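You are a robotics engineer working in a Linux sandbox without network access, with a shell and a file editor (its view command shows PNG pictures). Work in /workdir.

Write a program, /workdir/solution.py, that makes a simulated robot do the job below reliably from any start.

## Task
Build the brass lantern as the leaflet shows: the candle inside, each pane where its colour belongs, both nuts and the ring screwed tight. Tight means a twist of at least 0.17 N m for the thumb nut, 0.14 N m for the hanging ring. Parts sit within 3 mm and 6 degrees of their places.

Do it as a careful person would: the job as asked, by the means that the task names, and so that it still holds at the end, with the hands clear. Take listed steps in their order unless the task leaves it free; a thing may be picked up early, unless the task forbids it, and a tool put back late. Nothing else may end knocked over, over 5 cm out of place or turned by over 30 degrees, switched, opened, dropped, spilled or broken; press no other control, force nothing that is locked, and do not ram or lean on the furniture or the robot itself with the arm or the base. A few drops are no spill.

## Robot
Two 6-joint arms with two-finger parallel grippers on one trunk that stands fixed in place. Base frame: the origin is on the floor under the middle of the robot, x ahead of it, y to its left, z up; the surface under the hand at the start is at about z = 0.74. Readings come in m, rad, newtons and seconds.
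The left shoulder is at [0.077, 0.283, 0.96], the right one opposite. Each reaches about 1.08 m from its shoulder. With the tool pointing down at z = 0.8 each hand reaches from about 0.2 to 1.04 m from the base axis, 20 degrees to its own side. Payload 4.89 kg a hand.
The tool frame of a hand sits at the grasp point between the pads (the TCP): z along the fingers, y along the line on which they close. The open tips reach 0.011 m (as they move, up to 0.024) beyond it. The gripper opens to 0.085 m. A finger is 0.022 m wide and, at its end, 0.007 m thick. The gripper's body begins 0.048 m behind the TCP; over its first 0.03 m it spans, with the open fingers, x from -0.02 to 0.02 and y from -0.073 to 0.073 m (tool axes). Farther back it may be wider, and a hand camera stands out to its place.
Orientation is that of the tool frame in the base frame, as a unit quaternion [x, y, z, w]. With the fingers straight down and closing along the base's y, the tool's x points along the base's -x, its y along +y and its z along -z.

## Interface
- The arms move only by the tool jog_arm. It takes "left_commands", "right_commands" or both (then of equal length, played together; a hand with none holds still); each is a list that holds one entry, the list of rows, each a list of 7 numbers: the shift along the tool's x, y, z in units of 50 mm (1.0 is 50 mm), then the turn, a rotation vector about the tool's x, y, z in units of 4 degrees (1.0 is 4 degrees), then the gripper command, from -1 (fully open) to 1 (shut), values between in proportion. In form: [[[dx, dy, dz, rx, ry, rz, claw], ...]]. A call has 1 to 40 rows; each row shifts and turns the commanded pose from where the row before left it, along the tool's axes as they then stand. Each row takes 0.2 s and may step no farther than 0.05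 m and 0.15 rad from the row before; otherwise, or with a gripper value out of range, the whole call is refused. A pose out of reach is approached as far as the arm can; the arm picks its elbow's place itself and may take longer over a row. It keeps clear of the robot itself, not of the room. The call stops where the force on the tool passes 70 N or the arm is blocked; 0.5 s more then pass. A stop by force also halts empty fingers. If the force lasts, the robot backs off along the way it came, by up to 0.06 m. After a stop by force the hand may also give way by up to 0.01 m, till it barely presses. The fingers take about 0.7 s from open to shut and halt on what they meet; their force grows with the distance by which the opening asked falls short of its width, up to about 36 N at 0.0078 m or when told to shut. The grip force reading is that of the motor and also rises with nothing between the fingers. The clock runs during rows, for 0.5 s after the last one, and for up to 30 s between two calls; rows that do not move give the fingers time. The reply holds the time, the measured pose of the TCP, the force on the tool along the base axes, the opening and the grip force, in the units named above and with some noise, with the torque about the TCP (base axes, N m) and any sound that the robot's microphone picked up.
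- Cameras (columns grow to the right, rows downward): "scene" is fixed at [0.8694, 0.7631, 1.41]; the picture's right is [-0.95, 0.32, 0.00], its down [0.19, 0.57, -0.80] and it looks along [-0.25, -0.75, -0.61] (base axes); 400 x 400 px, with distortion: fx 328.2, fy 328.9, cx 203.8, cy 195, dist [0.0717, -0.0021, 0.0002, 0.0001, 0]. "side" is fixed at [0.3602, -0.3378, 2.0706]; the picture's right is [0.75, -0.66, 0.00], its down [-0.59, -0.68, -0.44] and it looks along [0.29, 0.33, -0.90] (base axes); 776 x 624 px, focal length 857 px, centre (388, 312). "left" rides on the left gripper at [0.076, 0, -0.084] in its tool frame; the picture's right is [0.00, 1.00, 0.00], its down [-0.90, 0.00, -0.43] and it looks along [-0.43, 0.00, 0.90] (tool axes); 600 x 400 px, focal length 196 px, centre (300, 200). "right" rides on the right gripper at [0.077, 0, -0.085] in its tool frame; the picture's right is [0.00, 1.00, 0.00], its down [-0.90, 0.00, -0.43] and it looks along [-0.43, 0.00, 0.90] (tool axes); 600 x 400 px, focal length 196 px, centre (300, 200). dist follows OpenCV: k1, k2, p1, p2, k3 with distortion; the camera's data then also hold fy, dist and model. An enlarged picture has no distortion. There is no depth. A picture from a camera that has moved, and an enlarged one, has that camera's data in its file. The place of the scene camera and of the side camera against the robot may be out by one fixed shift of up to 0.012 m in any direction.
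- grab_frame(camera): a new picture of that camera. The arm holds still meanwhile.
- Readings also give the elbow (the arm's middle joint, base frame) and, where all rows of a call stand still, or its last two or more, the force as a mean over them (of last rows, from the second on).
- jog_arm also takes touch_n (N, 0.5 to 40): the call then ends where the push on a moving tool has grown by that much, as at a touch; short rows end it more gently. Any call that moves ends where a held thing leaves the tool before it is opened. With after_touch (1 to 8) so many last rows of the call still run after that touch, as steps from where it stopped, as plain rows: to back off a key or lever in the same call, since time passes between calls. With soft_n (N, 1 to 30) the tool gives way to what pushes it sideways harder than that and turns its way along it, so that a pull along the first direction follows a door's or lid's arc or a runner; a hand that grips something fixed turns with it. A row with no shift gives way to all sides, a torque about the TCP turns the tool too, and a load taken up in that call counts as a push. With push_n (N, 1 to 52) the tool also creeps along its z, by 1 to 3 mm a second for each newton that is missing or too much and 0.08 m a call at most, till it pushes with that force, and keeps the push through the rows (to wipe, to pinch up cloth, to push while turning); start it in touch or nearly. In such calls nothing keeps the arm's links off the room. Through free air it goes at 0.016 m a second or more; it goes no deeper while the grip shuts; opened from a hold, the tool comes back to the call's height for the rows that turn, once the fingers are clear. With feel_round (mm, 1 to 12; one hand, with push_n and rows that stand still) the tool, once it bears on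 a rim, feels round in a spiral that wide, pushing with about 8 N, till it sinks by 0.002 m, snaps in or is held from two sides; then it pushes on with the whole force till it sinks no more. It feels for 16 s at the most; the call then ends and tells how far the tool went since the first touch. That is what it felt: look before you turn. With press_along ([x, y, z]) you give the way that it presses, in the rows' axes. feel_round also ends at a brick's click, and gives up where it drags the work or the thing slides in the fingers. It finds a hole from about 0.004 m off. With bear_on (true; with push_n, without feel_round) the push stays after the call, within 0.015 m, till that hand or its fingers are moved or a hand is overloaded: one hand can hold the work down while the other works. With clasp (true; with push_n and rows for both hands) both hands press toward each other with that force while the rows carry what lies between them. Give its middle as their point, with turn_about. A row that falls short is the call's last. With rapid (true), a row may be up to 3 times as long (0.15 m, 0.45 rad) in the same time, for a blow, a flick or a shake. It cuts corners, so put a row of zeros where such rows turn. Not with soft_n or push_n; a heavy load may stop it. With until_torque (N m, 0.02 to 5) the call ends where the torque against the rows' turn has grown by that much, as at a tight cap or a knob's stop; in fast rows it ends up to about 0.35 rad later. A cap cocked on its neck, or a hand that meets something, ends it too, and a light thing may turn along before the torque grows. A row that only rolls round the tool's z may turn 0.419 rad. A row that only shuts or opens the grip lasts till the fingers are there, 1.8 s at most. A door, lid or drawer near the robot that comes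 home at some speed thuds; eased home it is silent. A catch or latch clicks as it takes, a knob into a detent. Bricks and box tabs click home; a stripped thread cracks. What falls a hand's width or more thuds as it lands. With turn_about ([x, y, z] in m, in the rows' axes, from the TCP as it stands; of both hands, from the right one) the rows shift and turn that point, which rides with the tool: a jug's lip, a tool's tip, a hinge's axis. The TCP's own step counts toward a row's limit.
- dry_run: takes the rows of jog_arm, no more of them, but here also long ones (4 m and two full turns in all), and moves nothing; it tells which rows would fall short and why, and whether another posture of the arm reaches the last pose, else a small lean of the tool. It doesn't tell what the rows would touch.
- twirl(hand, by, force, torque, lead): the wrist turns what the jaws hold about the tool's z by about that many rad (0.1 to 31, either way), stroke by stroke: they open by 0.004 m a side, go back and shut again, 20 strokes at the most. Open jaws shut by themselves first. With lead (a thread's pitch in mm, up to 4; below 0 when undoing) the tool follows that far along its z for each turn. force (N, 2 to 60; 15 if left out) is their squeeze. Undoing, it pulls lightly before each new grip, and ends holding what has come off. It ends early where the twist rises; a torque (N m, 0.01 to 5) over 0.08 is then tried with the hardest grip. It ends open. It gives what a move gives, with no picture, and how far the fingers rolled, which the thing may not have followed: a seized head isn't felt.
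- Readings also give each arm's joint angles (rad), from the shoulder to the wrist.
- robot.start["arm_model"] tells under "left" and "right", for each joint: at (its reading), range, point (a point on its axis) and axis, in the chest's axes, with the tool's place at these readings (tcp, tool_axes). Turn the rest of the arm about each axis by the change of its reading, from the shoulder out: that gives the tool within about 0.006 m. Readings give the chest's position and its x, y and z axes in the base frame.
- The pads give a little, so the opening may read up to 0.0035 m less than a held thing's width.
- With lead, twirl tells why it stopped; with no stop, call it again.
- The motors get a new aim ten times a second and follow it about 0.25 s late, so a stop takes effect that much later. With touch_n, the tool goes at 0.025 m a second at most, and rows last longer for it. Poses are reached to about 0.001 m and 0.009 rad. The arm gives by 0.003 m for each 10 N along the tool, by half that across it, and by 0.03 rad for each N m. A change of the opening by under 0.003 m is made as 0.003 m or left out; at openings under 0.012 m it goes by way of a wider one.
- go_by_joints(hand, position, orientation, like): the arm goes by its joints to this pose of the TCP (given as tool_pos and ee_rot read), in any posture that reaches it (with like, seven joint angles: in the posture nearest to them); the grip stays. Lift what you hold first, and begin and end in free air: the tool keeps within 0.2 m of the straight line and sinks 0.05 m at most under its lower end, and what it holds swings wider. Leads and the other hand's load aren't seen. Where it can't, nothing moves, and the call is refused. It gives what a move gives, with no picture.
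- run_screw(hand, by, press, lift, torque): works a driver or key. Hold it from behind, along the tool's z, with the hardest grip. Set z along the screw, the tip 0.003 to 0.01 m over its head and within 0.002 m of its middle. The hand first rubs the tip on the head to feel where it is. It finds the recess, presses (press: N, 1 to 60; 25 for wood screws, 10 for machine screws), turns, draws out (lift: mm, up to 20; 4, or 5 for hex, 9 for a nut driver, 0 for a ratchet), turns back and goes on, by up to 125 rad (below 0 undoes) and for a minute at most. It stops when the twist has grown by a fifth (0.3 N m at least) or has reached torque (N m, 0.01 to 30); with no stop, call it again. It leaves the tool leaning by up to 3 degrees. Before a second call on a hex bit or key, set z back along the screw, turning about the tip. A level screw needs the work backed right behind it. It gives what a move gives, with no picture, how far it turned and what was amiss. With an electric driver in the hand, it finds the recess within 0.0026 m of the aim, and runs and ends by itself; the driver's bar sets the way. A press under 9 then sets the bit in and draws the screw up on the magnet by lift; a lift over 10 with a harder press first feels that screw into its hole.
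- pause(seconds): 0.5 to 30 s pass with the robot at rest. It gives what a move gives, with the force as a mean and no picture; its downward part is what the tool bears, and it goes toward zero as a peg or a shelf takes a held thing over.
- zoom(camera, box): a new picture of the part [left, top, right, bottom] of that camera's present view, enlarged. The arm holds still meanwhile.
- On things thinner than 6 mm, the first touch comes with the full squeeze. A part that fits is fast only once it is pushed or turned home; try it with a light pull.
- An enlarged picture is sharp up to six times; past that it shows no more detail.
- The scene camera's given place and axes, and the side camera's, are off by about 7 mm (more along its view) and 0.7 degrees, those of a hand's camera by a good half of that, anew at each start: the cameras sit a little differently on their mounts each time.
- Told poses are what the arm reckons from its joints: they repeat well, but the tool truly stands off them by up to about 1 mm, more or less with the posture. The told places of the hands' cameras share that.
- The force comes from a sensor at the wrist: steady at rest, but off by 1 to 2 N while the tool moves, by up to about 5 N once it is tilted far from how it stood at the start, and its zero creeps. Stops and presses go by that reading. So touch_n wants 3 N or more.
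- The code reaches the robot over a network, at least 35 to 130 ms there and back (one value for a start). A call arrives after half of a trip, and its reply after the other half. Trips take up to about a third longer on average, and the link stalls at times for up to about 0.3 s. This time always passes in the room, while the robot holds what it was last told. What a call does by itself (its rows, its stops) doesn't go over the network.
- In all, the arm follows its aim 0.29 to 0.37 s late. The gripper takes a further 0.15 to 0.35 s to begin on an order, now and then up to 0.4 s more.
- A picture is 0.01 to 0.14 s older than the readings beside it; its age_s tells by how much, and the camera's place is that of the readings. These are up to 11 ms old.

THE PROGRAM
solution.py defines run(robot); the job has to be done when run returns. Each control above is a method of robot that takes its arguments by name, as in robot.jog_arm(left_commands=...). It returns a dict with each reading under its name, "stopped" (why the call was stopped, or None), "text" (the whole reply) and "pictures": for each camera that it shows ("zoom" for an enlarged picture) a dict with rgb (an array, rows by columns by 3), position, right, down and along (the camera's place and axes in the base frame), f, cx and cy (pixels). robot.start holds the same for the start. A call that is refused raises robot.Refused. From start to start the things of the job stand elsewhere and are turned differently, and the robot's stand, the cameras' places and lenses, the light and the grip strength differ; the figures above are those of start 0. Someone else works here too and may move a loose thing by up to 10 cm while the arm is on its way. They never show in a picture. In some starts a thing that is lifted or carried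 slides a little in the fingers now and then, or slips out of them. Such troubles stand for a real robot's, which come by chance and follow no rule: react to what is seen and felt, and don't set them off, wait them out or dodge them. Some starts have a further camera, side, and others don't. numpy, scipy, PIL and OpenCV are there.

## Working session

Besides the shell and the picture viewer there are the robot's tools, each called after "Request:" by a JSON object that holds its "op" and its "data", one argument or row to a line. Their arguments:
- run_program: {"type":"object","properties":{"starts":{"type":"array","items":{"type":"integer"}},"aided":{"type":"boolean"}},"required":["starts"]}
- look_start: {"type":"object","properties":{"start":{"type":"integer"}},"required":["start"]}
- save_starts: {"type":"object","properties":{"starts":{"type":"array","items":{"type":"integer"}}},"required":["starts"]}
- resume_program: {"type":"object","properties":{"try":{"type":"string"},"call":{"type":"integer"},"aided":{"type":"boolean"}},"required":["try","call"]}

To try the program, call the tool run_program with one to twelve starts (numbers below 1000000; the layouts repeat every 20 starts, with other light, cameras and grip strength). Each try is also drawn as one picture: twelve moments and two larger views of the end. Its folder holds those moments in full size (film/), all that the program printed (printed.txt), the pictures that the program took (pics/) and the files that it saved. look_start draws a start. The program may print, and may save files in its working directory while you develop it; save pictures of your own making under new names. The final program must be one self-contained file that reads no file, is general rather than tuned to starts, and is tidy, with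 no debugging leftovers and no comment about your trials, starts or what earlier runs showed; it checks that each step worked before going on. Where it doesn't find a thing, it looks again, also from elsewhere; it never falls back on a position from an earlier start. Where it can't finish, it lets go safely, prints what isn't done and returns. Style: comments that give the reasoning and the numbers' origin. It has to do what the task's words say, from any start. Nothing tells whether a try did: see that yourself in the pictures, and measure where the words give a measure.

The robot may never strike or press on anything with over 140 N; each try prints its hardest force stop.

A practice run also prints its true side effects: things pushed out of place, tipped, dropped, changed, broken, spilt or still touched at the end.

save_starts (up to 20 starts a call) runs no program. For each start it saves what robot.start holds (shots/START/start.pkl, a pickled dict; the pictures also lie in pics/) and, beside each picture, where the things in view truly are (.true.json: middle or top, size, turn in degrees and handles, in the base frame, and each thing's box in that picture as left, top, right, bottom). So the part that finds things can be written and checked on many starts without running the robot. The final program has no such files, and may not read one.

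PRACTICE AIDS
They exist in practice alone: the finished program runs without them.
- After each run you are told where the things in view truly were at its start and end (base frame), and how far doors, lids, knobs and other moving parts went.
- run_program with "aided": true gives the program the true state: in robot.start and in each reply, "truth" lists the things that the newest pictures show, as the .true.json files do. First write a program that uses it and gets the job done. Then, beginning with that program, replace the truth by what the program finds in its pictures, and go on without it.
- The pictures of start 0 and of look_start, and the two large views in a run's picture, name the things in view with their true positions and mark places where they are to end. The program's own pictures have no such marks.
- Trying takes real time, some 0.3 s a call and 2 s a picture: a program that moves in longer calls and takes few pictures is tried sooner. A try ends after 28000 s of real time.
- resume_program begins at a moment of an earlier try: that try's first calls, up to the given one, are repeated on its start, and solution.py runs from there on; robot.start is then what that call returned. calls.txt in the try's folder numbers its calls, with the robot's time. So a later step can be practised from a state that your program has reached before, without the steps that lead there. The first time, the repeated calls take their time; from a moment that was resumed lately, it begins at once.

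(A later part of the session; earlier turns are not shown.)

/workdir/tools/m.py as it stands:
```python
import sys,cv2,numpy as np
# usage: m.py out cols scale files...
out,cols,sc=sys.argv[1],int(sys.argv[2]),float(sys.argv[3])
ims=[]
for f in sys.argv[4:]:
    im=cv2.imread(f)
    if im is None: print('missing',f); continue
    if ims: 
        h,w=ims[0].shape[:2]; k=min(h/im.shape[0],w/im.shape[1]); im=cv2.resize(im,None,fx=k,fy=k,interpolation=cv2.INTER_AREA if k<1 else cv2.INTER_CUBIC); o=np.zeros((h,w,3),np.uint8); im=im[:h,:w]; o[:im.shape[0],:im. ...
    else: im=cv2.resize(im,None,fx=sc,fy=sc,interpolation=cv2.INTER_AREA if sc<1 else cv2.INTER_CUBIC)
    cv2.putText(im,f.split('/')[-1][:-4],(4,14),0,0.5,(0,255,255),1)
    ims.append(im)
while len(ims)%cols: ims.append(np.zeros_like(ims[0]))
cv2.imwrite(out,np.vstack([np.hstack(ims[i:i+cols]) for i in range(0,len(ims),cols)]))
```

View /workdir/runs/029_start644408/film.png

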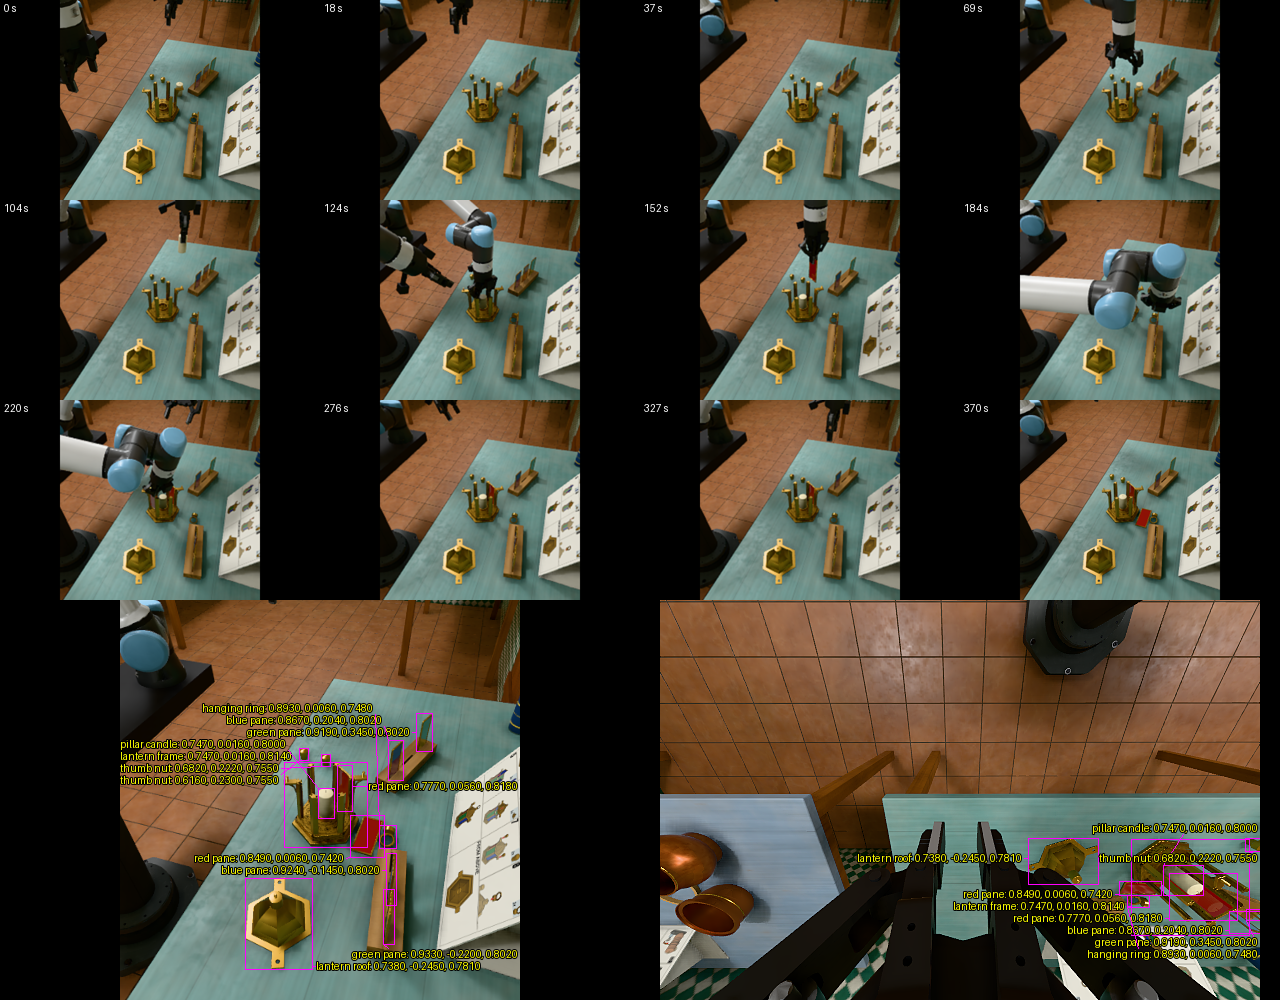

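View /workdir/runs/029_start677718/film.png

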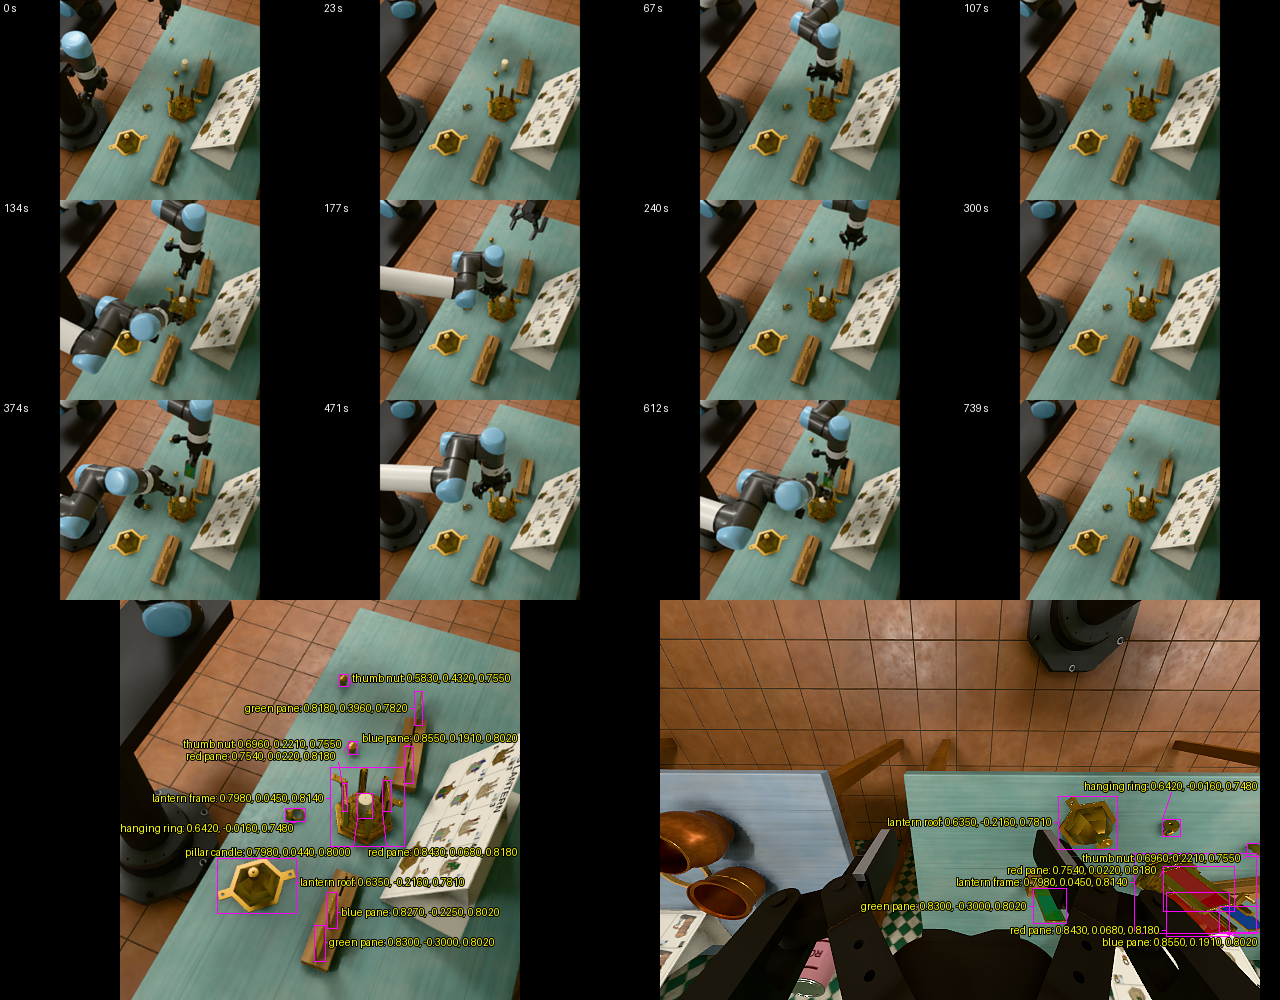

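```bash
cd /workdir && cat src/f_plan.py
```

```text
# ---------------------------------------------------------------- choosing hands and grasps

LEANS = np.radians([0, 8, -8, 15, -15, 22, -22])
ROW = np.radians(15)
ANY_TURN = [flat(0, 0, 0, i * ROW) for i in range(24)]
APPROACH = 0.018    # the fingers come down this much wider than the thing
RELEASE = 0.012     # and let it go by this much, which the posts and the candle leave room for
HOVER = 0.005       # a part is lined up this far above where it first meets the lantern


def grasp(tool, lowest, width):
    """The tool, slid along its fingers till the lowest corner of their tips (22 by 7.5 mm each)
    is at the given height."""
    corners = [(x, y * (w / 2 + 0.0075), fingertip(w))
               for x in (-0.011, 0.011) for y in (-1, 1) for w in (width, width + APPROACH)]
    return backed(tool, (apply(tool, corners)[:, 2].min() - lowest) / tool[2, 2])


def upright_grasp(kind, yaw=0.0, lean=0.0, tips=None):
    """In the part's own frame. A leaning finger crosses the part's axis 10 mm above its tip."""
    tips = kind.grip[1] if tips is None else tips
    return grasp(hanging((0, 0, tips + 0.01), yaw, lean), tips, kind.grip[0])


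def uphill(axis):
    """The steepest way up at right angles to the axis."""
    return unit(UP - axis[2] * axis)


def grasps(thing):
    """The ways to take a thing as it rests, each as its cost, the turns that leave the thing alike,
    and the tool's pose in the thing so turned."""
    kind, out = thing.kind, []
    if thing.upright:
        # The roof's knob is round, so the fingers can close on it from any side.
        yaws = np.radians(np.arange(0, 180, 30) if kind is roof else [0])
        return [(abs(lean) / 0.2, kind.turns, upright_grasp(kind, yaw, lean)) for lean in LEANS for yaw in yaws]
    # Across it, near its foot. The hand may lean along it, and roll round it unless it is a pane.
    ends, along, rolls = [UPRIGHT], [kind.side_grip[1]], LEANS[:5]
    if kind is pane:
        ends, along, rolls = [UPRIGHT, END_OVER_END], np.array([35, 54, 15]) * MM, [0]
    for end, z, side, lean, roll in product(ends, along, (1, -1), LEANS, rolls):
        T = thing.pose @ end
        y = side * (unit(np.cross(T[:3, 2], UP)) if thing.prone else T[:3, 1])
        tool = pose(apply(T, (0, 0, z)))
        tool[:3, :3] = np.transpose([np.cross(uphill(y), y), y, -uphill(y)])
        # The tips must get 3 mm past its widest place and stay 2 mm off the table. At a pane, which
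        # is only 4 mm thick, that place is the lower edge, and less has to do.
        widest, past, lowest = tool[:3, 3], 0.003, TABLE + 0.002
        if kind is pane:
            widest = widest - thing.prone * 0.024 * np.sign(T[2, 0]) * T[:3, 0]
            past, lowest = 0.001, max(TABLE + 0.0005, widest[2] - 0.01)
        tool = grasp(tool @ pose(rotvec=(0, lean, 0)) @ pose(rotvec=(roll, 0, 0)), lowest, thing.width)
        if apply(inv(tool), widest)[2] < fingertip(thing.width) - past:
            out.append(((abs(lean) + abs(roll)) / 0.2, [end], inv(T) @ tool))
    return sorted(out, key=first)


def meeting(giver, taker, thing, G):
    """For handing over a thing that was taken lying with the grasp G: the cost, the thing's pose and
    the taker's grasp. The hands lean alike, each to its own side, well above the lantern."""
    kind, tips = thing.kind, thing.kind.side_grip[2]
    lean = np.arccos(-G[2, 2]) / 2
    tilted = pose((0.5, 0, 1.1), (-taker.sign * lean, 0, 0)) @ pose((0, 0, -tips))
    T = min((tilted @ turn for turn in ANY_TURN), key=lambda T: (T @ G)[2, 2])
    fingers = apply(G, Shape(gripper_shape(thing.width).solids + CAMERA_BOX).wire)
    options = []
    for yaw in (0, np.pi):
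        K = upright_grasp(kind, yaw, tips=tips)
        gap = min(Shape(gripper_shape(w).solids + CAMERA_BOX).distance(apply(inv(K), fingers)).min()
                  for w in (kind.grip[0], kind.grip[0] + APPROACH))
        options.append((giver.strain(T @ G) + taker.strain(T @ K) + squeeze(gap), T, K))
    return min(options, key=first)


class Scene:
    """Where everything is believed to be, and the choices that follow from it."""

    def __init__(self, hands):
        self.hands = hands
        self.lantern = None                 # the frame; once the roof is on, the two as one
        self.built = {}                     # the other parts in it, each with its pose in the frame
        self.loose = []                     # racks and parts on the table
        self.clutter = np.zeros((0, 3))
        self.inland = None

    def other(self, hand):
        return self.hands[hand is self.hands[0]]

    def fitted(self):
        """The parts in the lantern, at the poses that follow from the lantern's."""
        for part, place in self.built.items():
            part.pose = self.lantern.pose @ place
        return list(self.built)

    def things(self, but=None):
        return [t for t in [self.lantern, *self.fitted(), *self.loose] if t is not but]

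    def obstacles(self, but=None):
        """Points on the edges of all things, and on the racks' tops, on which a finger would find room."""
        points = [apply(t.pose, t.kind.shape.wire) for t in self.things(but)]
        top = grid(1, 0.1, [(0.11, 0, 0), (0, 0.03, 0)]) + 0.026 * UP
        return np.vstack([self.clutter, *points, *(apply(t.pose, top) for t in self.loose if t.kind is rack)])

    def choose(self, thing, onward):
        """The cheapest way to take the thing, as (cost, hand, turn, grasp); onward(hand, grasp, obstacles)
        is the cost of what is then to be done with it. A pane leaves its rack after 18 mm."""
        best, points = (NO_WAY, None, None, None), self.obstacles(but=thing)
        for (cost, turns, G), hand in product(grasps(thing), self.hands):
            if cost < best[0]:
                tools = [thing.pose @ turn @ G for turn in turns]
                taking, i = hand.easiest(tools, thing.width + APPROACH, 0.025, points)
                if cost + taking < best[0]:
                    best = min(best, (cost + taking + onward(hand, G, points), hand, turns[i], G), key=first)
        return best

    def placing(self, hand, kind, G, place, points):
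        """The cost of putting a part, held with the grasp G, into this place of the lantern, and
        the place in that one of its alike turns which suits the hand best. A thread takes any turn."""
        places = [place @ turn for turn in (ANY_TURN if kind.thread else kind.turns)]
        cost, i = hand.easiest([self.lantern.pose @ p @ G for p in places], kind.grip[0] + RELEASE,
                               kind.entry + HOVER + 0.01, points)
        return cost, places[i]

    def free_spot(self, thing):
        """A place on the table that both hands reach, with room round it for the gripper."""
        radius = np.linalg.norm(thing.kind.shape.corners[:, :2], axis=1).max()
        cells = (np.abs(PLAN - (0.6, 0)) < (0.18, 0.19)).all(-1) & (self.inland > radius + 0.03)
        spots, points = PLAN[::5, ::5][cells[::5, ::5]], self.obstacles(but=thing)[:, :2]
        room = np.array([np.linalg.norm(points - spot, axis=1).min() for spot in spots])
        best = (np.minimum(room, 0.12) - 0.1 * np.linalg.norm(spots - (0.58, 0), axis=1)).argmax()
        if room[best] < radius + 0.015:
            raise Trouble(f"there is no room to set the {thing} down")
        return flat(*spots[best], TABLE)

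    def setting(self, hand, kind, G, spot, points):
        """As placing, for standing it on a spot on the table."""
        poses = [spot @ turn for turn in ANY_TURN]
        cost, i = hand.easiest([T @ G for T in poses], kind.grip[0] + APPROACH, 0.025, points)
        return cost, poses[i]

    def watch_post(self, hand, thing, worker):
        """The pose from which the idle hand's camera sees most of the thing, across the sight of
        the working hand, whose tool is at `worker`. From 0.36 m away the two grippers stay apart."""
        shape, points = thing.kind.shape, self.obstacles()
        target = np.r_[thing.middle[:2], max(thing.middle[2], TABLE + 0.1)]
        hiding = outlines(self.things()) + [(gripper_shape(thing.width), worker)]
        options = []
        for bearing in np.radians(np.arange(60, 136, 15)):
            T = hanging((0, 0, 0), hand.sign * (bearing - np.pi), np.radians(-40))
            sight = T[:3, :3] @ [-np.sin(0.26), 0, np.cos(0.26)]    # past the fingers
            eye = target - 0.36 * sight
            T = hand.drawn_in(shifted(T, eye - (T @ hand.mount)[:3, 3]))
            if hand.strain(T) < NO_WAY and hand.clearance(T, FULL_OPEN, points) > 0.03:
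                edge, share, outer = shape.samples(apply(inv(thing.pose), eye), 0.002)
                seen = np.sum(outer & ~behind(eye, apply(thing.pose, shape.point(edge, share)), hiding))
                across = abs(np.cross(unit(sight * [1, 1, 0]), unit(worker[:3, 0] * [1, 1, 0]))[2])
                options.append((-seen * (0.5 + across) / (4 + hand.strain(T)), T))
        if not options:
            raise Trouble(f"the {hand.side} hand finds no place to watch from")
        return min(options, key=first)[1]

    def turning(self, part):
        """The best way to screw a part down in clockwise strokes: the hand, its grasp, the pose that
        this grasp would fit at the start of a stroke, and the stroke's angle."""
        kind, points, options = part.kind, self.obstacles(but=part), []
        starts = [part.pose @ inv(turn) for turn in ANY_TURN]
        for hand, lean in product(self.hands, LEANS[:5]):
            G = upright_grasp(kind, 0, lean, kind.grip[1] + kind.thread)
            good = [hand.strain(T @ G) < NO_WAY and hand.clearance(T @ G, kind.clear, points) > 0.002 for T in starts]
            rows = [(good[i:] + good[:i] + [False]).index(False) - 1 for i in range(len(good))]
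            i, stroke = int(np.argmax(rows)), max(rows) * ROW
            # A stroke must get past the turn after which the fingers fit the part again.
            if stroke > max(kind.period, 1.0):
                middle = starts[i] @ flat(0, 0, 0, -stroke / 2) @ G
                options.append((abs(lean) / 0.2 + hand.strain(middle) - stroke, hand, G, starts[i], stroke))
        if not options:
            raise Trouble(f"no hand can turn the {part}")
        return min(options, key=first)[1:]
```

```bash
cd /workdir && A=runs/029_start644408/pics; B=runs/029_start677718/pics; python tools/m.py /tmp/v2.png 3 0.75 $A/107_zoom.png $A/117_zoom.png $A/119_zoom.png $A/123_zoom.png $A/125_zoom.png $A/124_zoom.png $A/146_zoom.png $A/148_zoom.png $A/090_zoom.png; python tools/m.py /tmp/v3.png 3 0.75 $B/145_zoom.png $B/182_zoom.png $B/191_zoom.png $B/193_zoom.png $B/196_zoom.png $B/198_zoom.png $B/219_zoom.png $B/221_zoom.png $B/220_zoom.png; cat src/z_dev.py | head -80; cat tools/build.sh; cat tools/mkresume.py | head -60
```

```text
# ======================================================================== development hooks
import pickle, time, json
_log=open('log.txt','w',buffering=1)
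def log(*a): print(*a,file=_log)
np.set_printoptions(precision=2, suppress=True, linewidth=220)
def show(T): return f'{T[:3,3]*1000} {np.degrees(rotvec(T))}'
_count=[0]
def dump(view, tag, items=()):
    _count[0]+=1; name=f'{_count[0]:03d}_{tag}'
    im=cv2.convertScaleAbs(view.image[...,::-1],alpha=1.25); im=cv2.resize(im,None,fx=1.5,fy=1.5,interpolation=cv2.INTER_CUBIC)
    for shape,T,others in items:
        l,n,o=view.edges(shape,T,others,8)
        for u,oo in zip(view.project(apply(T,l)),o): cv2.circle(im,tuple(np.round(((u+.5)*1.5-.5)*16).astype(int)),14,(255,0,255) if oo else (255,255,0),-1,cv2.LINE_AA,4)
    cv2.imwrite(name+'.jpg',im,[cv2.IMWRITE_JPEG_QUALITY,88])
    if not hasattr(view,'saved'):
        view.saved=name
        pickle.dump(dict(view.picture,width=view.width,side=view.hand.side,mount=view.hand.mount,poses=[T for _,T,_ in items],truth=view.truth),open(name+'.pkl','wb'))
    return name
def TRACE(tag,*a):
    if tag=='survey':
        for v in a[0]: dump(v,'survey')
    elif tag=='found':
        log('FOUND','; '.join(f"{t}{'' if t.upright else ' LYING'} {t.middle[:2]*1000}" for t in a[0].things()))
    elif len(a)==5 and isinstance(a[1],Thing):
        views,thing,T,others,q=a; views=views if isinstance(views,list) else [views]
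        names=[dump(v,tag.replace(' ','')+'_'+thing.kind.name,[(thing.kind.shape,T,others)]) for v in views]
        log(tag.upper(),names[0],thing,'q',round(float(q),2),[round(float(likeness([v],thing.kind.shape,T,others)),2) for v in views] if len(views)>1 else '','moved',show(inv(thing.pose)@T))
    else: log(tag.upper(),*a)
_vinit=View.__init__
def _vi(self,picture,hand):
    _vinit(self,picture,hand); self.picture=picture; self.width=hand.width; self.truth=getattr(hand.robot,'truth',None)
View.__init__=_vi
LIMIT=[1000,1900]
class Spy:
    def __init__(s,robot): s.r=robot; s.start=robot.start; s.Refused=robot.Refused; s.truth=robot.start.get('truth'); s.n=0; s.t0=time.time()
    def __getattr__(s,name):
        def call(**kw):
            r=getattr(s.r,name)(**kw); s.n+=1; s.last=r
            if s.n>LIMIT[0] or (r.get('time') or 0)>LIMIT[1]: log('GUARD'); raise RuntimeError('guard')
            if r.get('truth') is not None: s.truth=r['truth']
            if name not in('zoom','grab_frame'):
                side='left' if 'left_commands' in kw or kw.get('hand')=='left' else 'right'
                opt={k:v for k,v in kw.items() if not k.endswith('_commands')}
                rows=len(kw[side+'_commands'][0]) if side+'_commands' in kw else ''
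                if name=='pause': log(f"    [{s.n}] pause L F={np.array(r['left_contact_force'])} Tz={r['left_torque'][2]}  R F={np.array(r['right_contact_force'])} Tz={r['right_torque'][2]}")
                elif side+'_tool_pos' in r:
                    log(f"    [{s.n}] {name} {side[0]} {rows} {opt or ''} t={r.get('time')} p={np.array(r[side+'_tool_pos'])*1000} F={np.array(r[side+'_contact_force'])} T={np.array(r[side+'_torque'])} w={r[side+'_gripper_width']*1000:.1f} q7={r[side+'_joint angles'][-1]}"+(f" STOP {r['stopped'][:110]}" if r['stopped'] else ''))
                for l in r['text'].split('\n'):
                    if l and not l.startswith(('time:','left_','right_','chest','left joints allow','right joints allow','truth')) and l!=r['stopped'] and 'stopped in row' not in l: log('       >>',l[:400])
            return r
        return call
def OVERDO(hand,turn,angle,stroke,zero): pass
def truth_things(truth):
    out=[]
    for t in truth:
        n=t['name']; x,y,z=t['centre']; a=np.radians(t['yaw'])
        if n=='hanging ring': out.append(('ring',RING,flat(x,y,.748,a)@pose(rotvec=[np.radians(105.6),0,0])@pose([0,0,-.024])))
        elif n=='pane rack': out.append(('rack',RACK,flat(x,y,TABLE,a)))
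        elif n.endswith('pane'): out.append((n,PANE,flat(x,y,TABLE+RACK_FLOOR,a)))
        elif n in('lantern frame','lantern roof','pillar candle','thumb nut'): out.append((n.split()[1],dict(frame=FRAME,roof=ROOF,candle=CANDLE,nut=NUT)[n.split()[1]],flat(x,y,TABLE,a)))
    return out
#!/bin/bash
cd /workdir; cat src/[a-h]_*.py src/z_dev.py $1 > solution.py; python3 -m py_compile solution.py && python3 -m pyflakes solution.py 2>/dev/null | head
"""Writes /tmp/res.py: a run() that screws a nut that sits on its stud. args: run, x sign of the stud"""
exec(open('/workdir/tools/replay.py').read().split("if __name__")[0])
QUIET[0]=True
job=replay(sys.argv[1])
print(show(job.lantern.pose))
open('/tmp/res.py','w').write(f'''
def run(robot):
    robot=Spy(robot); job=Job(robot); job.calibrated=job.sure=True
    for h,m in zip(job.hands,{[h.mount.tolist() for h in job.hands]}): h.mount=np.array(m)
    job.lantern=Thing(roofed_frame,np.array({job.lantern.pose.tolist()}))
    job.inland=np.ones(PLAN.shape[:2])
    for kind,colour,places in STEPS[:-1]:
        for p in places:
            if kind is roof: continue
            t=Thing(kind,None,colour); job.built[t]=p
            if kind is nut and np.sign(p[0,3])=={sys.argv[2]}: job.slack=t
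    job.fitted(); job.wanted=[]
    log(job.slack.pose[:3,3])
    try: job.screw()
    except Trouble as t: print(t)
    job.report()
''')
```

View /tmp/v2.png

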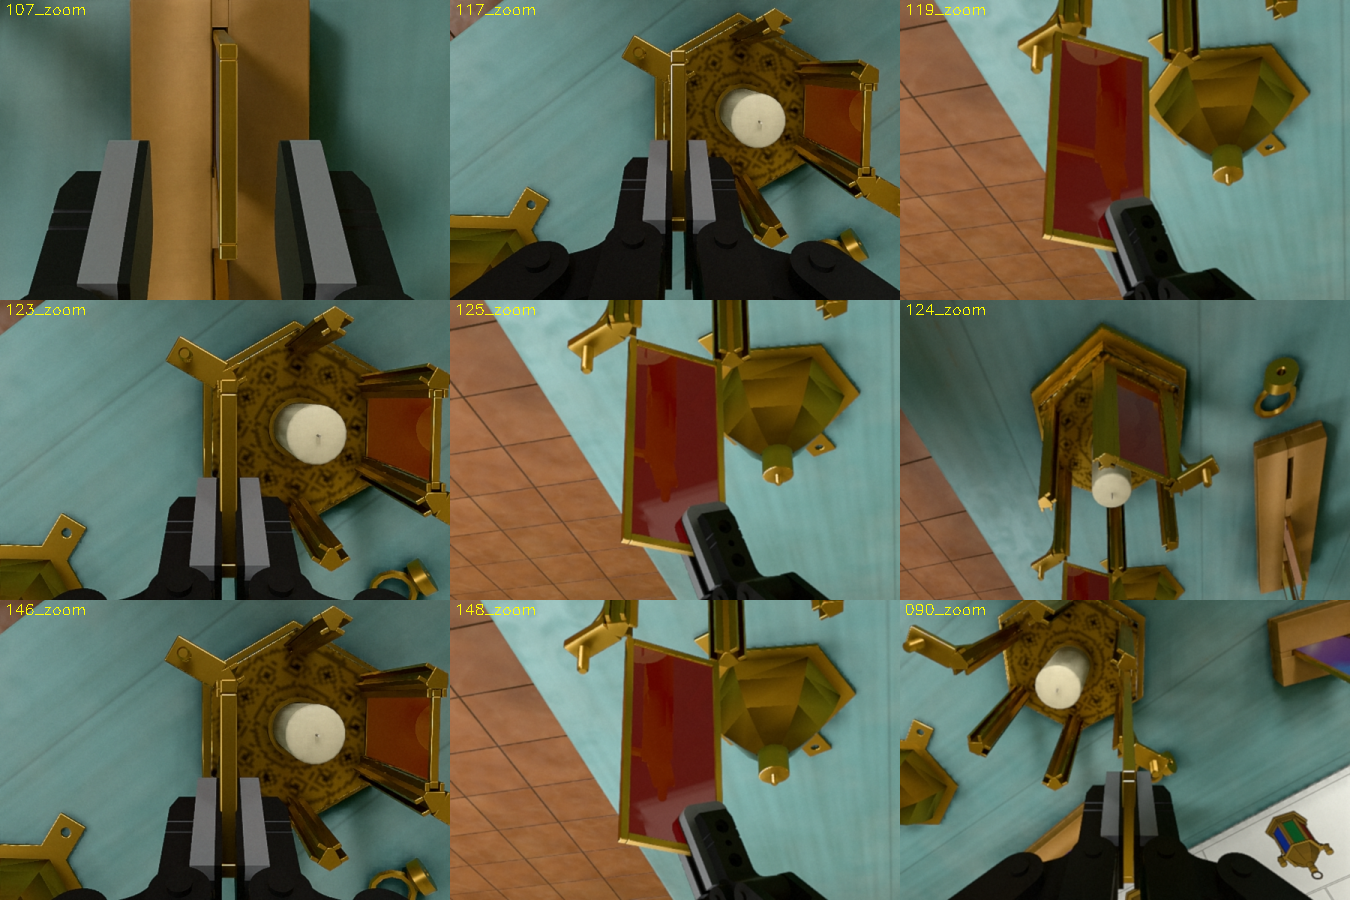

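View /tmp/v3.png

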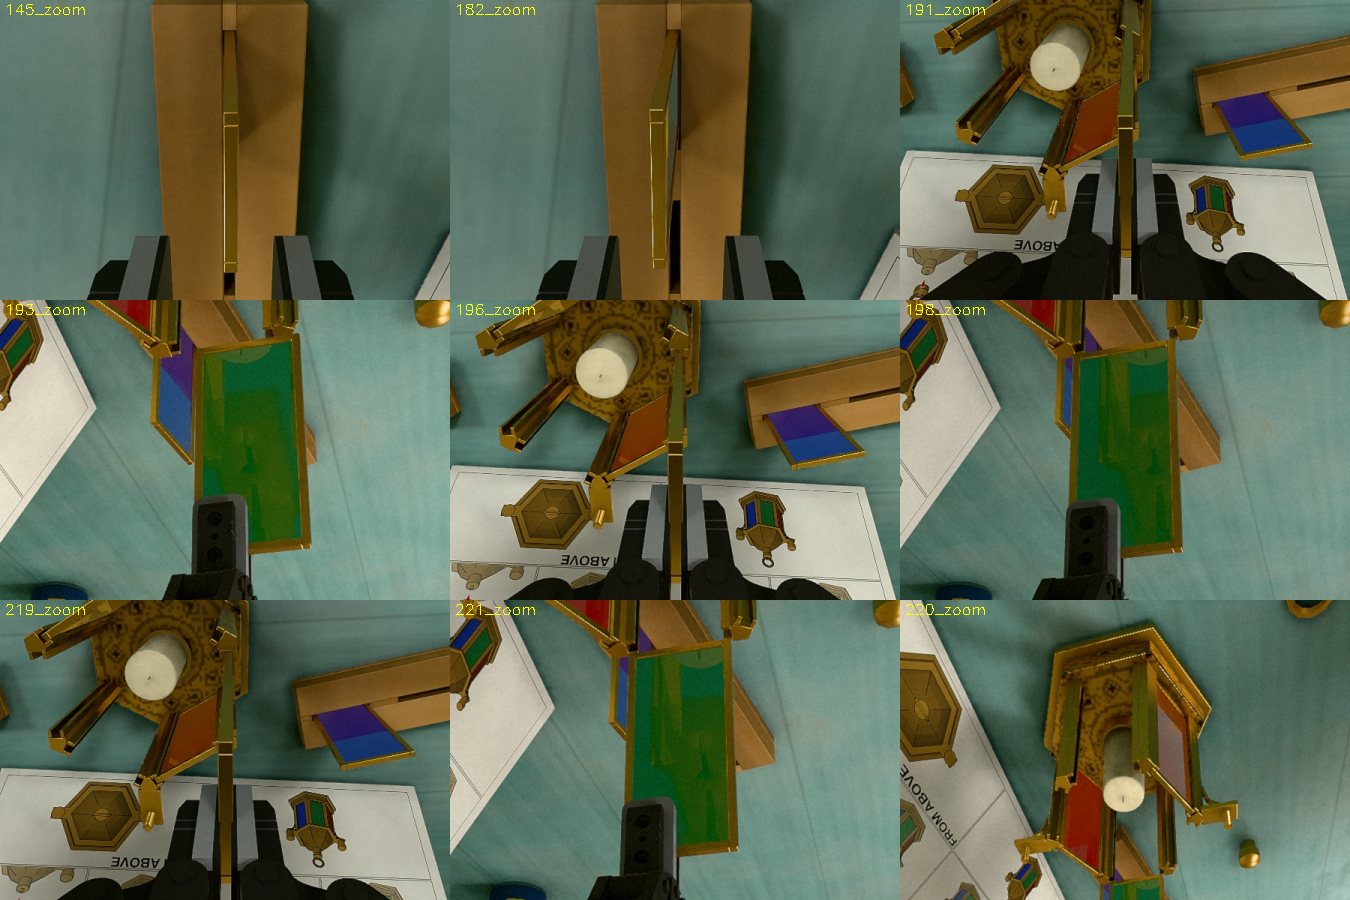

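```bash
cd /workdir && cat tools/replay.py; cat src/c_vision.py
```

```text
"""Replays the first survey of a final-build run from its saved pictures."""
import sys,glob,json,re
src=''.join(open(f).read() for f in sorted(glob.glob('/workdir/src/[a-h]_*.py')))
exec(src)
np.set_printoptions(precision=3,suppress=True,linewidth=200)
def show(T): return f'{T[:3,3]*1000} {np.degrees(rotvec(T))}'
QUIET=[False]
def TRACE(tag,*a):
    if tag in('pane','fallen','spot') and not QUIET[0]: print(tag,*a)
def picture(f):
    j=json.load(open(f[:-4]+'.json')); j['rgb']=cv2.imread(f)[...,::-1].copy(); return j
class FakeHand(Hand):
    def __init__(s,side,files):
        Arm.__init__(s,side); s.mount=told_mount(side); s.thing=None; s.width=.085; s.files=files; s.aim=hanging((.5,0,1.06))
    def open(s,w): pass
    def travel(s,g): pass
    def go(s,*g,**k): pass
    def park(s): pass
    def look(s,points=None): return View(picture(s.files.pop(0)),s)
def replay(run):
    files=[f for f in sorted(glob.glob(run+'/pics/*.png')) if not f.split('/')[-1].startswith('000')]
    job=Job.__new__(Job); Scene.__init__(job,[FakeHand('left',files),FakeHand('right',files)])
    job.wanted=[Thing(kind,None,colour) for kind,colour,places in STEPS for _ in places]; job.calibrated=False
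    job.survey(0,0); return job
if __name__=='__main__':
    job=replay(sys.argv[1])
    for t in job.things(): print(t,t.upright,show(t.pose),t.middle)


# ---------------------------------------------------------------- pictures

def told_mount(side):
    """Where a hand camera is said to sit in the tool frame (it looks back at the fingers by 25.47 degrees)."""
    s, c = np.sin(np.radians(25.47)), np.cos(np.radians(25.47))
    T = pose((76.7 * MM, 0, {"left": -85.15, "right": -85.87}[side] * MM))
    T[:3, :3] = [[0, -c, -s], [1, 0, 0], [0, -s, c]]
    return T


def behind(eye, points, others):
    """Which points the others, given as (shape, pose), hide from the eye."""
    return np.any([shape.crossed(apply(inv(T), eye), apply(inv(T), points)) for shape, T in others], axis=0)


class View:
    """A picture of a hand camera, with the pose of the tool that took it."""

    def __init__(self, picture, hand):
        u, _, v = np.linalg.svd(np.array([picture[k] for k in ("right", "down", "along")], float).T)
        told = pose(picture["position"])
        told[:3, :3] = u @ v
        self.tool = told @ inv(told_mount(hand.side))
        self.hand = hand
        self.gripper = gripper_shape(hand.width, 1.0)
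        self.f = picture["f"]
        self.centre = np.array([picture["cx"], picture["cy"]]) - 0.5
        self.image = cv2.GaussianBlur(picture["rgb"].astype("f4"), (0, 0), 0.7)
        self.size = np.array(self.image.shape[1::-1])
        self.grains = {}

    @property
    def camera(self):
        return self.tool @ self.hand.mount

    def project(self, points):
        p = apply(inv(self.camera), points)
        return p[..., :2] / np.maximum(p[..., 2:], 1e-3) * self.f + self.centre

    def shows(self, uv, border=1):
        return ((uv > border) & (uv < self.size - 1 - border)).all(-1)

    def pixel(self, point):
        """The width that one pixel covers at this point."""
        return max(apply(inv(self.camera), point)[2], 0.02) / self.f

    def hidden(self, points, others=()):
        """Which points lie behind the gripper or behind the others."""
        return behind(self.camera[:3, 3], points, [(self.gripper, self.tool), *others])

    def edges(self, shape, T, others=(), spacing=6):
        """The edges that should show if the shape stood at T, as points some pixels apart:
        their places in the shape, their normals in the picture, and which lie on the outline."""
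        step = max(spacing * self.pixel(apply(T, shape.middle)), 0.5 * MM)
        edge, share, outer = shape.samples(apply(inv(T), self.camera[:3, 3]), step)
        local = shape.point(edge, share)
        uv = self.project(apply(T, local))
        ahead = self.project(apply(T, local + 1e-4 * unit((shape.end - shape.start)[edge])))
        keep = self.shows(uv, 5) & ~self.hidden(apply(T, local), others)
        return local[keep], (unit(ahead - uv)[:, ::-1] * [1, -1])[keep], outer[keep]

    def grain(self, blur):
        """The direction of the edge at each pixel as a vector of twice its angle: of length near 1
        on a clear edge and 0 on plain ground. Hue counts more than brightness, which shadows change."""
        if blur in self.grains:
            return self.grains[blur]
        log = np.log(self.image + 12)
        tones = np.dstack([log[..., 0] - log[..., 1], log[..., 2] - log[..., 1], 0.6 * log[..., 1]])
        tones = cv2.GaussianBlur(tones, (0, 0), max(0.6 * blur, 0.5))
        gx, gy = (cv2.Sobel(tones, cv2.CV_32F, dx, 1 - dx) / 8 for dx in (1, 0))
        parts = [(gx * gx - gy * gy).sum(2), 2 * (gx * gy).sum(2), (gx * gx + gy * gy).sum(2)]
        parts = cv2.GaussianBlur(np.dstack(parts), (0, 0), max(0.5 * blur, 0.5))
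        faint = 0.04 / (1 + 0.6 * blur)
        self.grains[blur] = parts[..., :2] / (parts[..., 2:] + faint ** 2)
        return self.grains[blur]

    def agreement(self, grain, uv, normals):
        """1 where the picture has an edge with this normal at uv, 0 on plain ground, -1 across an edge."""
        at = np.clip(np.rint(uv).astype(int), 0, self.size - 1)
        doubled = np.stack([normals[..., 0] ** 2 - normals[..., 1] ** 2, 2 * normals[..., 0] * normals[..., 1]], -1)
        return (grain[at[..., 1], at[..., 0]] * doubled).sum(-1) * self.shows(uv)

    def nearest_edges(self, uv, normals, reach):
        """How far along its normal the best edge near each point lies (pixels), and its strength."""
        steps = np.arange(-reach - 1, reach + 1.01, 0.5)
        line = uv[:, None] + steps[:, None] * normals[:, None]
        profile = 0
        for aside in (-1.5, 0, 1.5):
            at = (line + aside * (normals[:, ::-1] * [1, -1])[:, None]).astype("f4")
            profile = profile + cv2.remap(self.image, at[..., 0], at[..., 1], cv2.INTER_CUBIC) / 3
        slope, steps = np.linalg.norm(profile[:, 2:] - profile[:, :-2], axis=2), steps[1:-1]
        before, peak, after = slope[:, :-2], slope[:, 1:-1], slope[:, 2:]
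        score = peak * (peak >= before) * (peak >= after) * np.exp(-(steps[1:-1] / reach) ** 2)
        i, k = np.arange(len(uv)), score.argmax(1)
        bend = np.minimum(before - 2 * peak + after, -1e-6)[i, k]
        return steps[k + 1] + 0.25 * (before - after)[i, k] / bend, score[i, k]


def grid(span, step, axes):
    """Shifts on a grid of this half width, along the given directions."""
    line = np.arange(-int(span / step), int(span / step) + 1) * step
    return np.stack(np.meshgrid(*[line] * len(axes)), -1).reshape(-1, len(axes)) @ np.asarray(axes, float)


def spun(T, shape, degrees):
    """The pose, turned by each of these angles about the vertical through the shape's middle."""
    middle = apply(T, shape.middle)
    return [flat(*middle, np.radians(a)) @ pose(-middle) @ T for a in degrees]


def weights(outer):
    """Edges within the outline are often faint on plain brass, so they count less."""
    return np.where(outer, 1.0, 0.4)


def match(views, shape, guesses, span, axes=np.eye(3)[:2], others=()):
    """The guess, shifted by up to span along the axes, whose edges agree best with the pictures."""
    step = span / 10
    shifts = grid(span, step, axes)
    middle = apply(guesses[0], shape.middle)
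    grains = [v.grain(max(1, round(step / v.pixel(middle)))) for v in views]
    best = (-np.inf, guesses[0])
    for T in guesses:
        total, count = np.zeros(len(shifts)), 1e-9
        for view, grain in zip(views, grains):
            local, normals, outer = view.edges(shape, T, others, 8)
            uv = view.project(apply(T, local) + shifts[:, None])
            total += view.agreement(grain, uv, normals) @ weights(outer)
            count += weights(outer).sum()
        if total.max() / count > best[0]:
            best = (total.max() / count, shifted(T, shifts[total.argmax()]))
    return best[1]


def fit(views, shape, T, slack, pivot=None, others=(), reaches=(7, 4, 3, 2, 2)):
    """Draws the shape's edges onto those of the pictures. slack tells how far (mm, degrees) it may
    shift along and turn about the axes of the pivot, by default the base axes through its middle."""
    pivot = pose(apply(T, shape.middle)) if pivot is None else pivot
    scale = np.maximum(slack, 1e-6) * np.repeat([MM, np.radians(1)], 3)

    def moved(x):
        return pivot @ pose(*np.split(x * scale, 2)) @ inv(pivot) @ T

    x = np.zeros(6)
    for reach in reaches:
        rows = []
        for view in views:
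            local, normals, outer = view.edges(shape, moved(x), others)
            if len(local):
                uv = view.project(apply(moved(x), local))
                off, strength = view.nearest_edges(uv, normals, reach)
                slopes = [((view.project(apply(moved(x + 1e-3 * e), local)) - uv) * normals).sum(1) / 1e-3
                          for e in np.eye(6)]
                rows.append(np.c_[np.transpose(slopes), off, weights(outer) * (strength > 3)])
        if not rows:
            break
        rows = np.vstack(rows)
        J, off, dx = rows[:, :6], rows[:, 6], np.zeros(6)
        for _ in range(10):
            # Neighbouring points share their errors, so each counts as if it were 2 pixels uncertain.
            w = rows[:, 7] / (1 + ((J @ dx - off) / (0.35 * reach)) ** 2) ** 2 / 4
            dx = np.linalg.solve(J.T @ (J * w[:, None]) + np.eye(6), J.T @ (w * off) - x)
        x = x + dx
    return moved(x)


def likeness(views, shape, T, others=()):
    """How well the outline is borne out: about 0.8 for a thing that is there, under 0.3 for none."""
    scores = []
    for view in views:
        local, normals, outer = view.edges(shape, T, others)
        scores += list(view.agreement(view.grain(1), view.project(apply(T, local)), normals)[outer])
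    return np.sum(scores) / max(len(scores), 15)


def follow(views, shape, T, slack, others, pivot=None, axes=np.eye(3)[:2]):
    """The likeness and pose of a thing that should be at T. It may have slid along the axes: a place
    up to 10 or 25 mm off is believed if clearly less of the outline is missing there. A pane also
    fits nearly as well 4 mm off, by the other edge of its border."""
    T = fit(views, shape, T, slack, pivot, others, (12, 7, 4, 3, 2, 2))
    quality = likeness(views, shape, T, others)
    searches = [(0.01, 0.7), (0.025, 0.7)] * bool(quality < 0.8) + [(0.005, 1.05)] * (shape is PANE)
    for span, missing in searches:
        far = fit(views, shape, match(views, shape, [T], span, axes, others), slack, pivot, others)
        if 1 - likeness(views, shape, far, others) < missing * (1 - quality):
            quality, T = likeness(views, shape, far, others), far
    return quality, T
```

```bash
cd /workdir && cat src/b_parts.py | sed -n 1,140p; sed -n 83,128p src/d_hand.py; sed -n 222,250p src/d_hand.py
```

```text
# ---------------------------------------------------------------- the parts
# Sizes in mm, measured in enlarged pictures. Each origin is the middle of the underside.

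TABLE = 0.74
DECK = 24 * MM          # the frame's floor, on which the panes and the candle stand
EAVES = 134 * MM        # the top of the posts and brackets, on which the roof lies
STUD_OUT = 80 * MM      # the two studs stand this far out on the frame's x axis
SLOT_OUT = 50.25 * MM   # the middle of the grooves, from the frame's axis
RACK_FLOOR = 8 * MM
ROOF_KNOB = 74 * MM     # the top of the roof's knob, on which the ring ends
EAR = 3.2 * MM          # thickness of the roof's ears, on which the nuts end


def hexagon(apothem):
    return polygon(apothem / np.cos(np.pi / 6), 6)


def circle(radius, z, at=(0, 0), n=16):
    return np.c_[polygon(radius, n) + at, np.full(n, z)]


def frame_shape():
    solids = [prism(hexagon(67.4), 0, 8), prism(hexagon(60.4), 8, 24), cylinder(21, 24, 36)]
    # A post is a core with two lips on either side; the groove between them is 5.3 wide.
    half = turned([[54.8, -24.6], [45.7, -24.6]], 30)
    core = np.vstack([hexagon(54.8)[0], half, (half * [1, -1])[::-1]])
    lips = [turned(rectangle(a, a + 1.9, -24.6, -20.6), 30) for a in (45.7, 52.9)]
    for k in range(0, 360, 60):
        solids += [prism(turned(o, k), 24, 133.6) for o in [core] + lips + [o * [1, -1] for o in lips]]
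    for k in (0, 180):
        at = turned([80, 0], k)
        solids += [prism(turned(rectangle(61.5, 88, -6.9, 6.9), k), 130, 134),
                   cylinder(3, 134, 147.2, at, 12), cylinder(3, 147.2, 148, at, 12, 2.2)]
    return Shape(solids, [(circle(19, 36, n=24), UP)])


def roof_solids(z):
    """The roof, with its underside at this height."""
    solids = [prism(hexagon(58.8), z, z + 3.2), cylinder(12, z + 53.4, z + 74), cylinder(3, z + 74, z + 82, n=12)]
    solids += [prism(turned(rectangle(60, 91, -10.7, 10.7), k), z, z + 3.2) for k in (0, 180)]
    dome = [(56.2, z + 3.2), (50.2, z + 16.7), (38.1, z + 34.5), (14, z + 55.4)]
    return solids + [prism(polygon(r0, 6), z0, z1, polygon(r1, 6)) for (r0, z0), (r1, z1) in zip(dome, dome[1:])]


def ring_shape():
    """A round boss under a twelve-sided hoop that stands in the xz plane."""
    tube = polygon(3.05, 6)

    def section(k):
        out, a = 15.1 + tube[:, 0], k * np.pi / 6
        return np.c_[out * np.cos(a), tube[:, 1], 29.15 + out * np.sin(a)]

    return Shape([cylinder(13, 0, 9.3)] + [Solid(section(k), section(k + 1)) for k in range(12)],
                 [(circle(3.5, 0), -UP)])


def pane_shape():
    glass = rectangle(-20.5, 20.5, 3.5, 104.5)
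    return Shape([prism(rectangle(-24, 24, -2, 2), 0, 108)],
                 [(np.c_[glass[:, 0], np.full(4, 2 * s), glass[:, 1]], (0, s, 0)) for s in (1, -1)])


FRAME = frame_shape()
ROOF = Shape(roof_solids(0), [(circle(3.6, 3.2, (x, 0)), UP) for x in (80, -80)])
ROOFED_FRAME = Shape(FRAME.solids + roof_solids(EAVES / MM))
RING = ring_shape()
PANE = pane_shape()
CANDLE = Shape([cylinder(17, 0, 69.6, n=32)])
NUT = Shape([cylinder(9, 0, 14.3), cylinder(12.3, 14.3, 26.5),
             prism(polygon(12.1, 10), 26.5, 30, polygon(5, 10), drawn=False)])
RACK = Shape([prism(rectangle(-110, 110, -30, 30), 0, 26)])


def lying(middle, height, tilt=90):
    """A part on its side, its x axis level, with this point of its z axis (mm) at this height."""
    return pose((0, 0, height * MM), (np.radians(tilt), 0, 0)) @ pose((0, 0, -middle * MM))


class Kind:
    """A sort of thing. All lengths are given in mm.
    period:    it looks the same after a turn of so many degrees (15 stands for round)
    rests:     the ways it can rest on the table, each with two heights at which its outline is telling
    grip:      upright: its width between the fingers, and the height to which the tips go down
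    side_grip: lying: its width, where along it the pads go, and the tips' height for a second hand
    entry:     how high over its place it first meets the groove, cup or stud
    thread:    how high it stands on its stud before it is screwed down
    clear:     the opening at which the fingers can turn round it
    tight:     the twist that the task asks for (N m)"""

    def __init__(self, name, shape, period, rests, grip=(), side_grip=(), entry=0, thread=0, clear=0, tight=0):
        self.name, self.shape, self.rests, self.tight = name, shape, rests, tight
        self.period, self.round = np.radians(period), period == 15
        self.grip, self.side_grip = np.array(grip) * MM, np.array(side_grip) * MM
        self.entry, self.thread, self.clear = entry * MM, thread * MM, clear * MM
        self.turns = [flat(0, 0, 0, a) for a in np.radians(np.arange(0, 360, period))]


UPRIGHT = np.eye(4)
END_OVER_END = pose(2 * PANE.middle, (np.pi, 0, 0))     # a pane's two ends are alike
frame = Kind("frame", FRAME, 180, [(UPRIGHT, (12, 132))])
roofed_frame = Kind("frame", ROOFED_FRAME, 180, [(UPRIGHT, (12, 136))])
rack = Kind("rack", RACK, 180, [(UPRIGHT, (8, 20))])
roof = Kind("roof", ROOF, 180, [(UPRIGHT, (2, 30))], (24, 58), entry=14)
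candle = Kind("candle", CANDLE, 15, [(UPRIGHT, (12, 58)), (lying(35, 17), (12, 22))], (34, 50), (34, 20, 50), entry=12)
pane = Kind("pane", PANE, 180, [], (4, 84), (48, 35, 84), entry=109.6)
nut = Kind("nut", NUT, 15, [(UPRIGHT, (12, 20)), (lying(15, 12), (8, 16))], (24, 12), (18, 2, 16),
           entry=10.8, thread=5.5, clear=36, tight=0.17)
# The ring lies on the rim of its boss and the far side of its hoop.
ring = Kind("ring", RING, 180, [(UPRIGHT, (5, 30)), (lying(24, 8, 105.6), (7, 12))], (5.3, 13), (26, 2, 24),
            entry=8, thread=4, clear=46, tight=0.14)


class Thing:
    def __init__(self, kind, T, colour=None):
        self.kind, self.pose, self.colour = kind, T, colour

    def __str__(self):
        return f"{self.colour} {self.kind.name}" if self.colour else self.kind.name

    @property
    def middle(self):
        return apply(self.pose, self.kind.shape.middle)

    @property
    def corners(self):
        return apply(self.pose, self.kind.shape.corners)

    @property
    def upright(self):
        return self.pose[2, 2] > 0.75

    @property
    def prone(self):
        """Lying, and not on one of a pane's long edges."""
        return not self.upright and abs(self.pose[2, 1]) > abs(self.pose[2, 0])

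    @property
    def width(self):
    def clearance(self, T, width, points):
        """The least gap between these points and the gripper, its camera, the wrist and the forearm
        (rods of 45 mm radius), at T and on the way down to it."""
        gripper, gaps = Shape(gripper_shape(width).solids + CAMERA_BOX), [0.05]
        around = points[np.linalg.norm((points - T[:3, 3])[:, :2], axis=1) < 0.2]
        for U in self.way_up(T, 0.01):
            around = around[around[:, 2] > U[2, 3] - 0.05]
            near = apply(inv(U), around)
            near = near[(np.abs(near - [0.02, 0, -0.1]) < [0.11, 0.1, 0.15]).all(1)]
            if len(near):
                gaps.append(gripper.distance(near).min())
        wrist, knee, span = self.joints(T)
        along = (0.425 ** 2 - 0.392 ** 2 + norm(span) ** 2) / (2 * norm(span))
        elbow = along * unit(span) + np.sqrt(0.425 ** 2 - along ** 2) * unit(np.cross(np.cross(span, UP), span))
        for a, b in ((wrist, knee), (knee, span), (span, elbow)):
            away = points - self.base - a
            foot = np.clip(away @ (b - a) / norm(b - a) ** 2, 0, 1)[:, None] * (b - a)
            gaps.append(np.linalg.norm(away - foot, axis=1).min(initial=1) - 0.045)
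        return min(gaps)

    def easiest(self, poses, width, rise, points):
        """Of these poses, from each of which the tool has to go straight up by `rise`, the one that
        costs least, as (cost, index)."""
        best = (NO_WAY, 0)
        for cost, i in sorted((max(self.strain(T), self.strain(raised(T, rise))), i) for i, T in enumerate(poses)):
            if cost >= best[0]:
                break
            best = min(best, (cost + squeeze(self.clearance(poses[i], width, points)), i))
        return best

    def between(self, A, B, step):
        """Poses from A to B. Lean and yaw change evenly, the yaw the way round that the wrist allows."""
        ends = []
        for T in (A, B):
            axis = np.cross(-UP, T[:3, 2])
            lean = unit(axis) * np.arctan2(norm(axis), -T[2, 2])
            bearing, _, roll = self.posture(T)
            yaw = bearing + roll + wrap(yaw_of(pose(rotvec=-lean) @ T @ DOWN) - bearing - roll)
            ends.append(np.r_[T[:3, 3], lean, yaw])
        change = ends[1] - ends[0]
        n = int(np.ceil(max(norm(change[:3]) / step, (norm(change[3:6]) + abs(change[6])) / 0.14, 1e-6)))
        states = [ends[0] + change * (i + 1) / n for i in range(n)]
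        return [pose(s[:3], s[3:6]) @ flat(0, 0, 0, s[6]) @ DOWN for s in states]


class Hand(Arm):
            picture = self.robot.zoom(camera=self.side, box=box)["pictures"]["zoom"]
        view = View(picture, self)
        self.trim(view.tool)
        return view

    def trim(self, measured):
        """Keeps the aim true to where the free tool comes to rest. Poses are reached only to about
        1 mm, part of which is chance, so half of the difference is taken as lasting."""
        off = inv(self.aim) @ measured
        self.aim = self.aim @ pose(off[:3, 3] / 2, rotvec(off) / 2)
```

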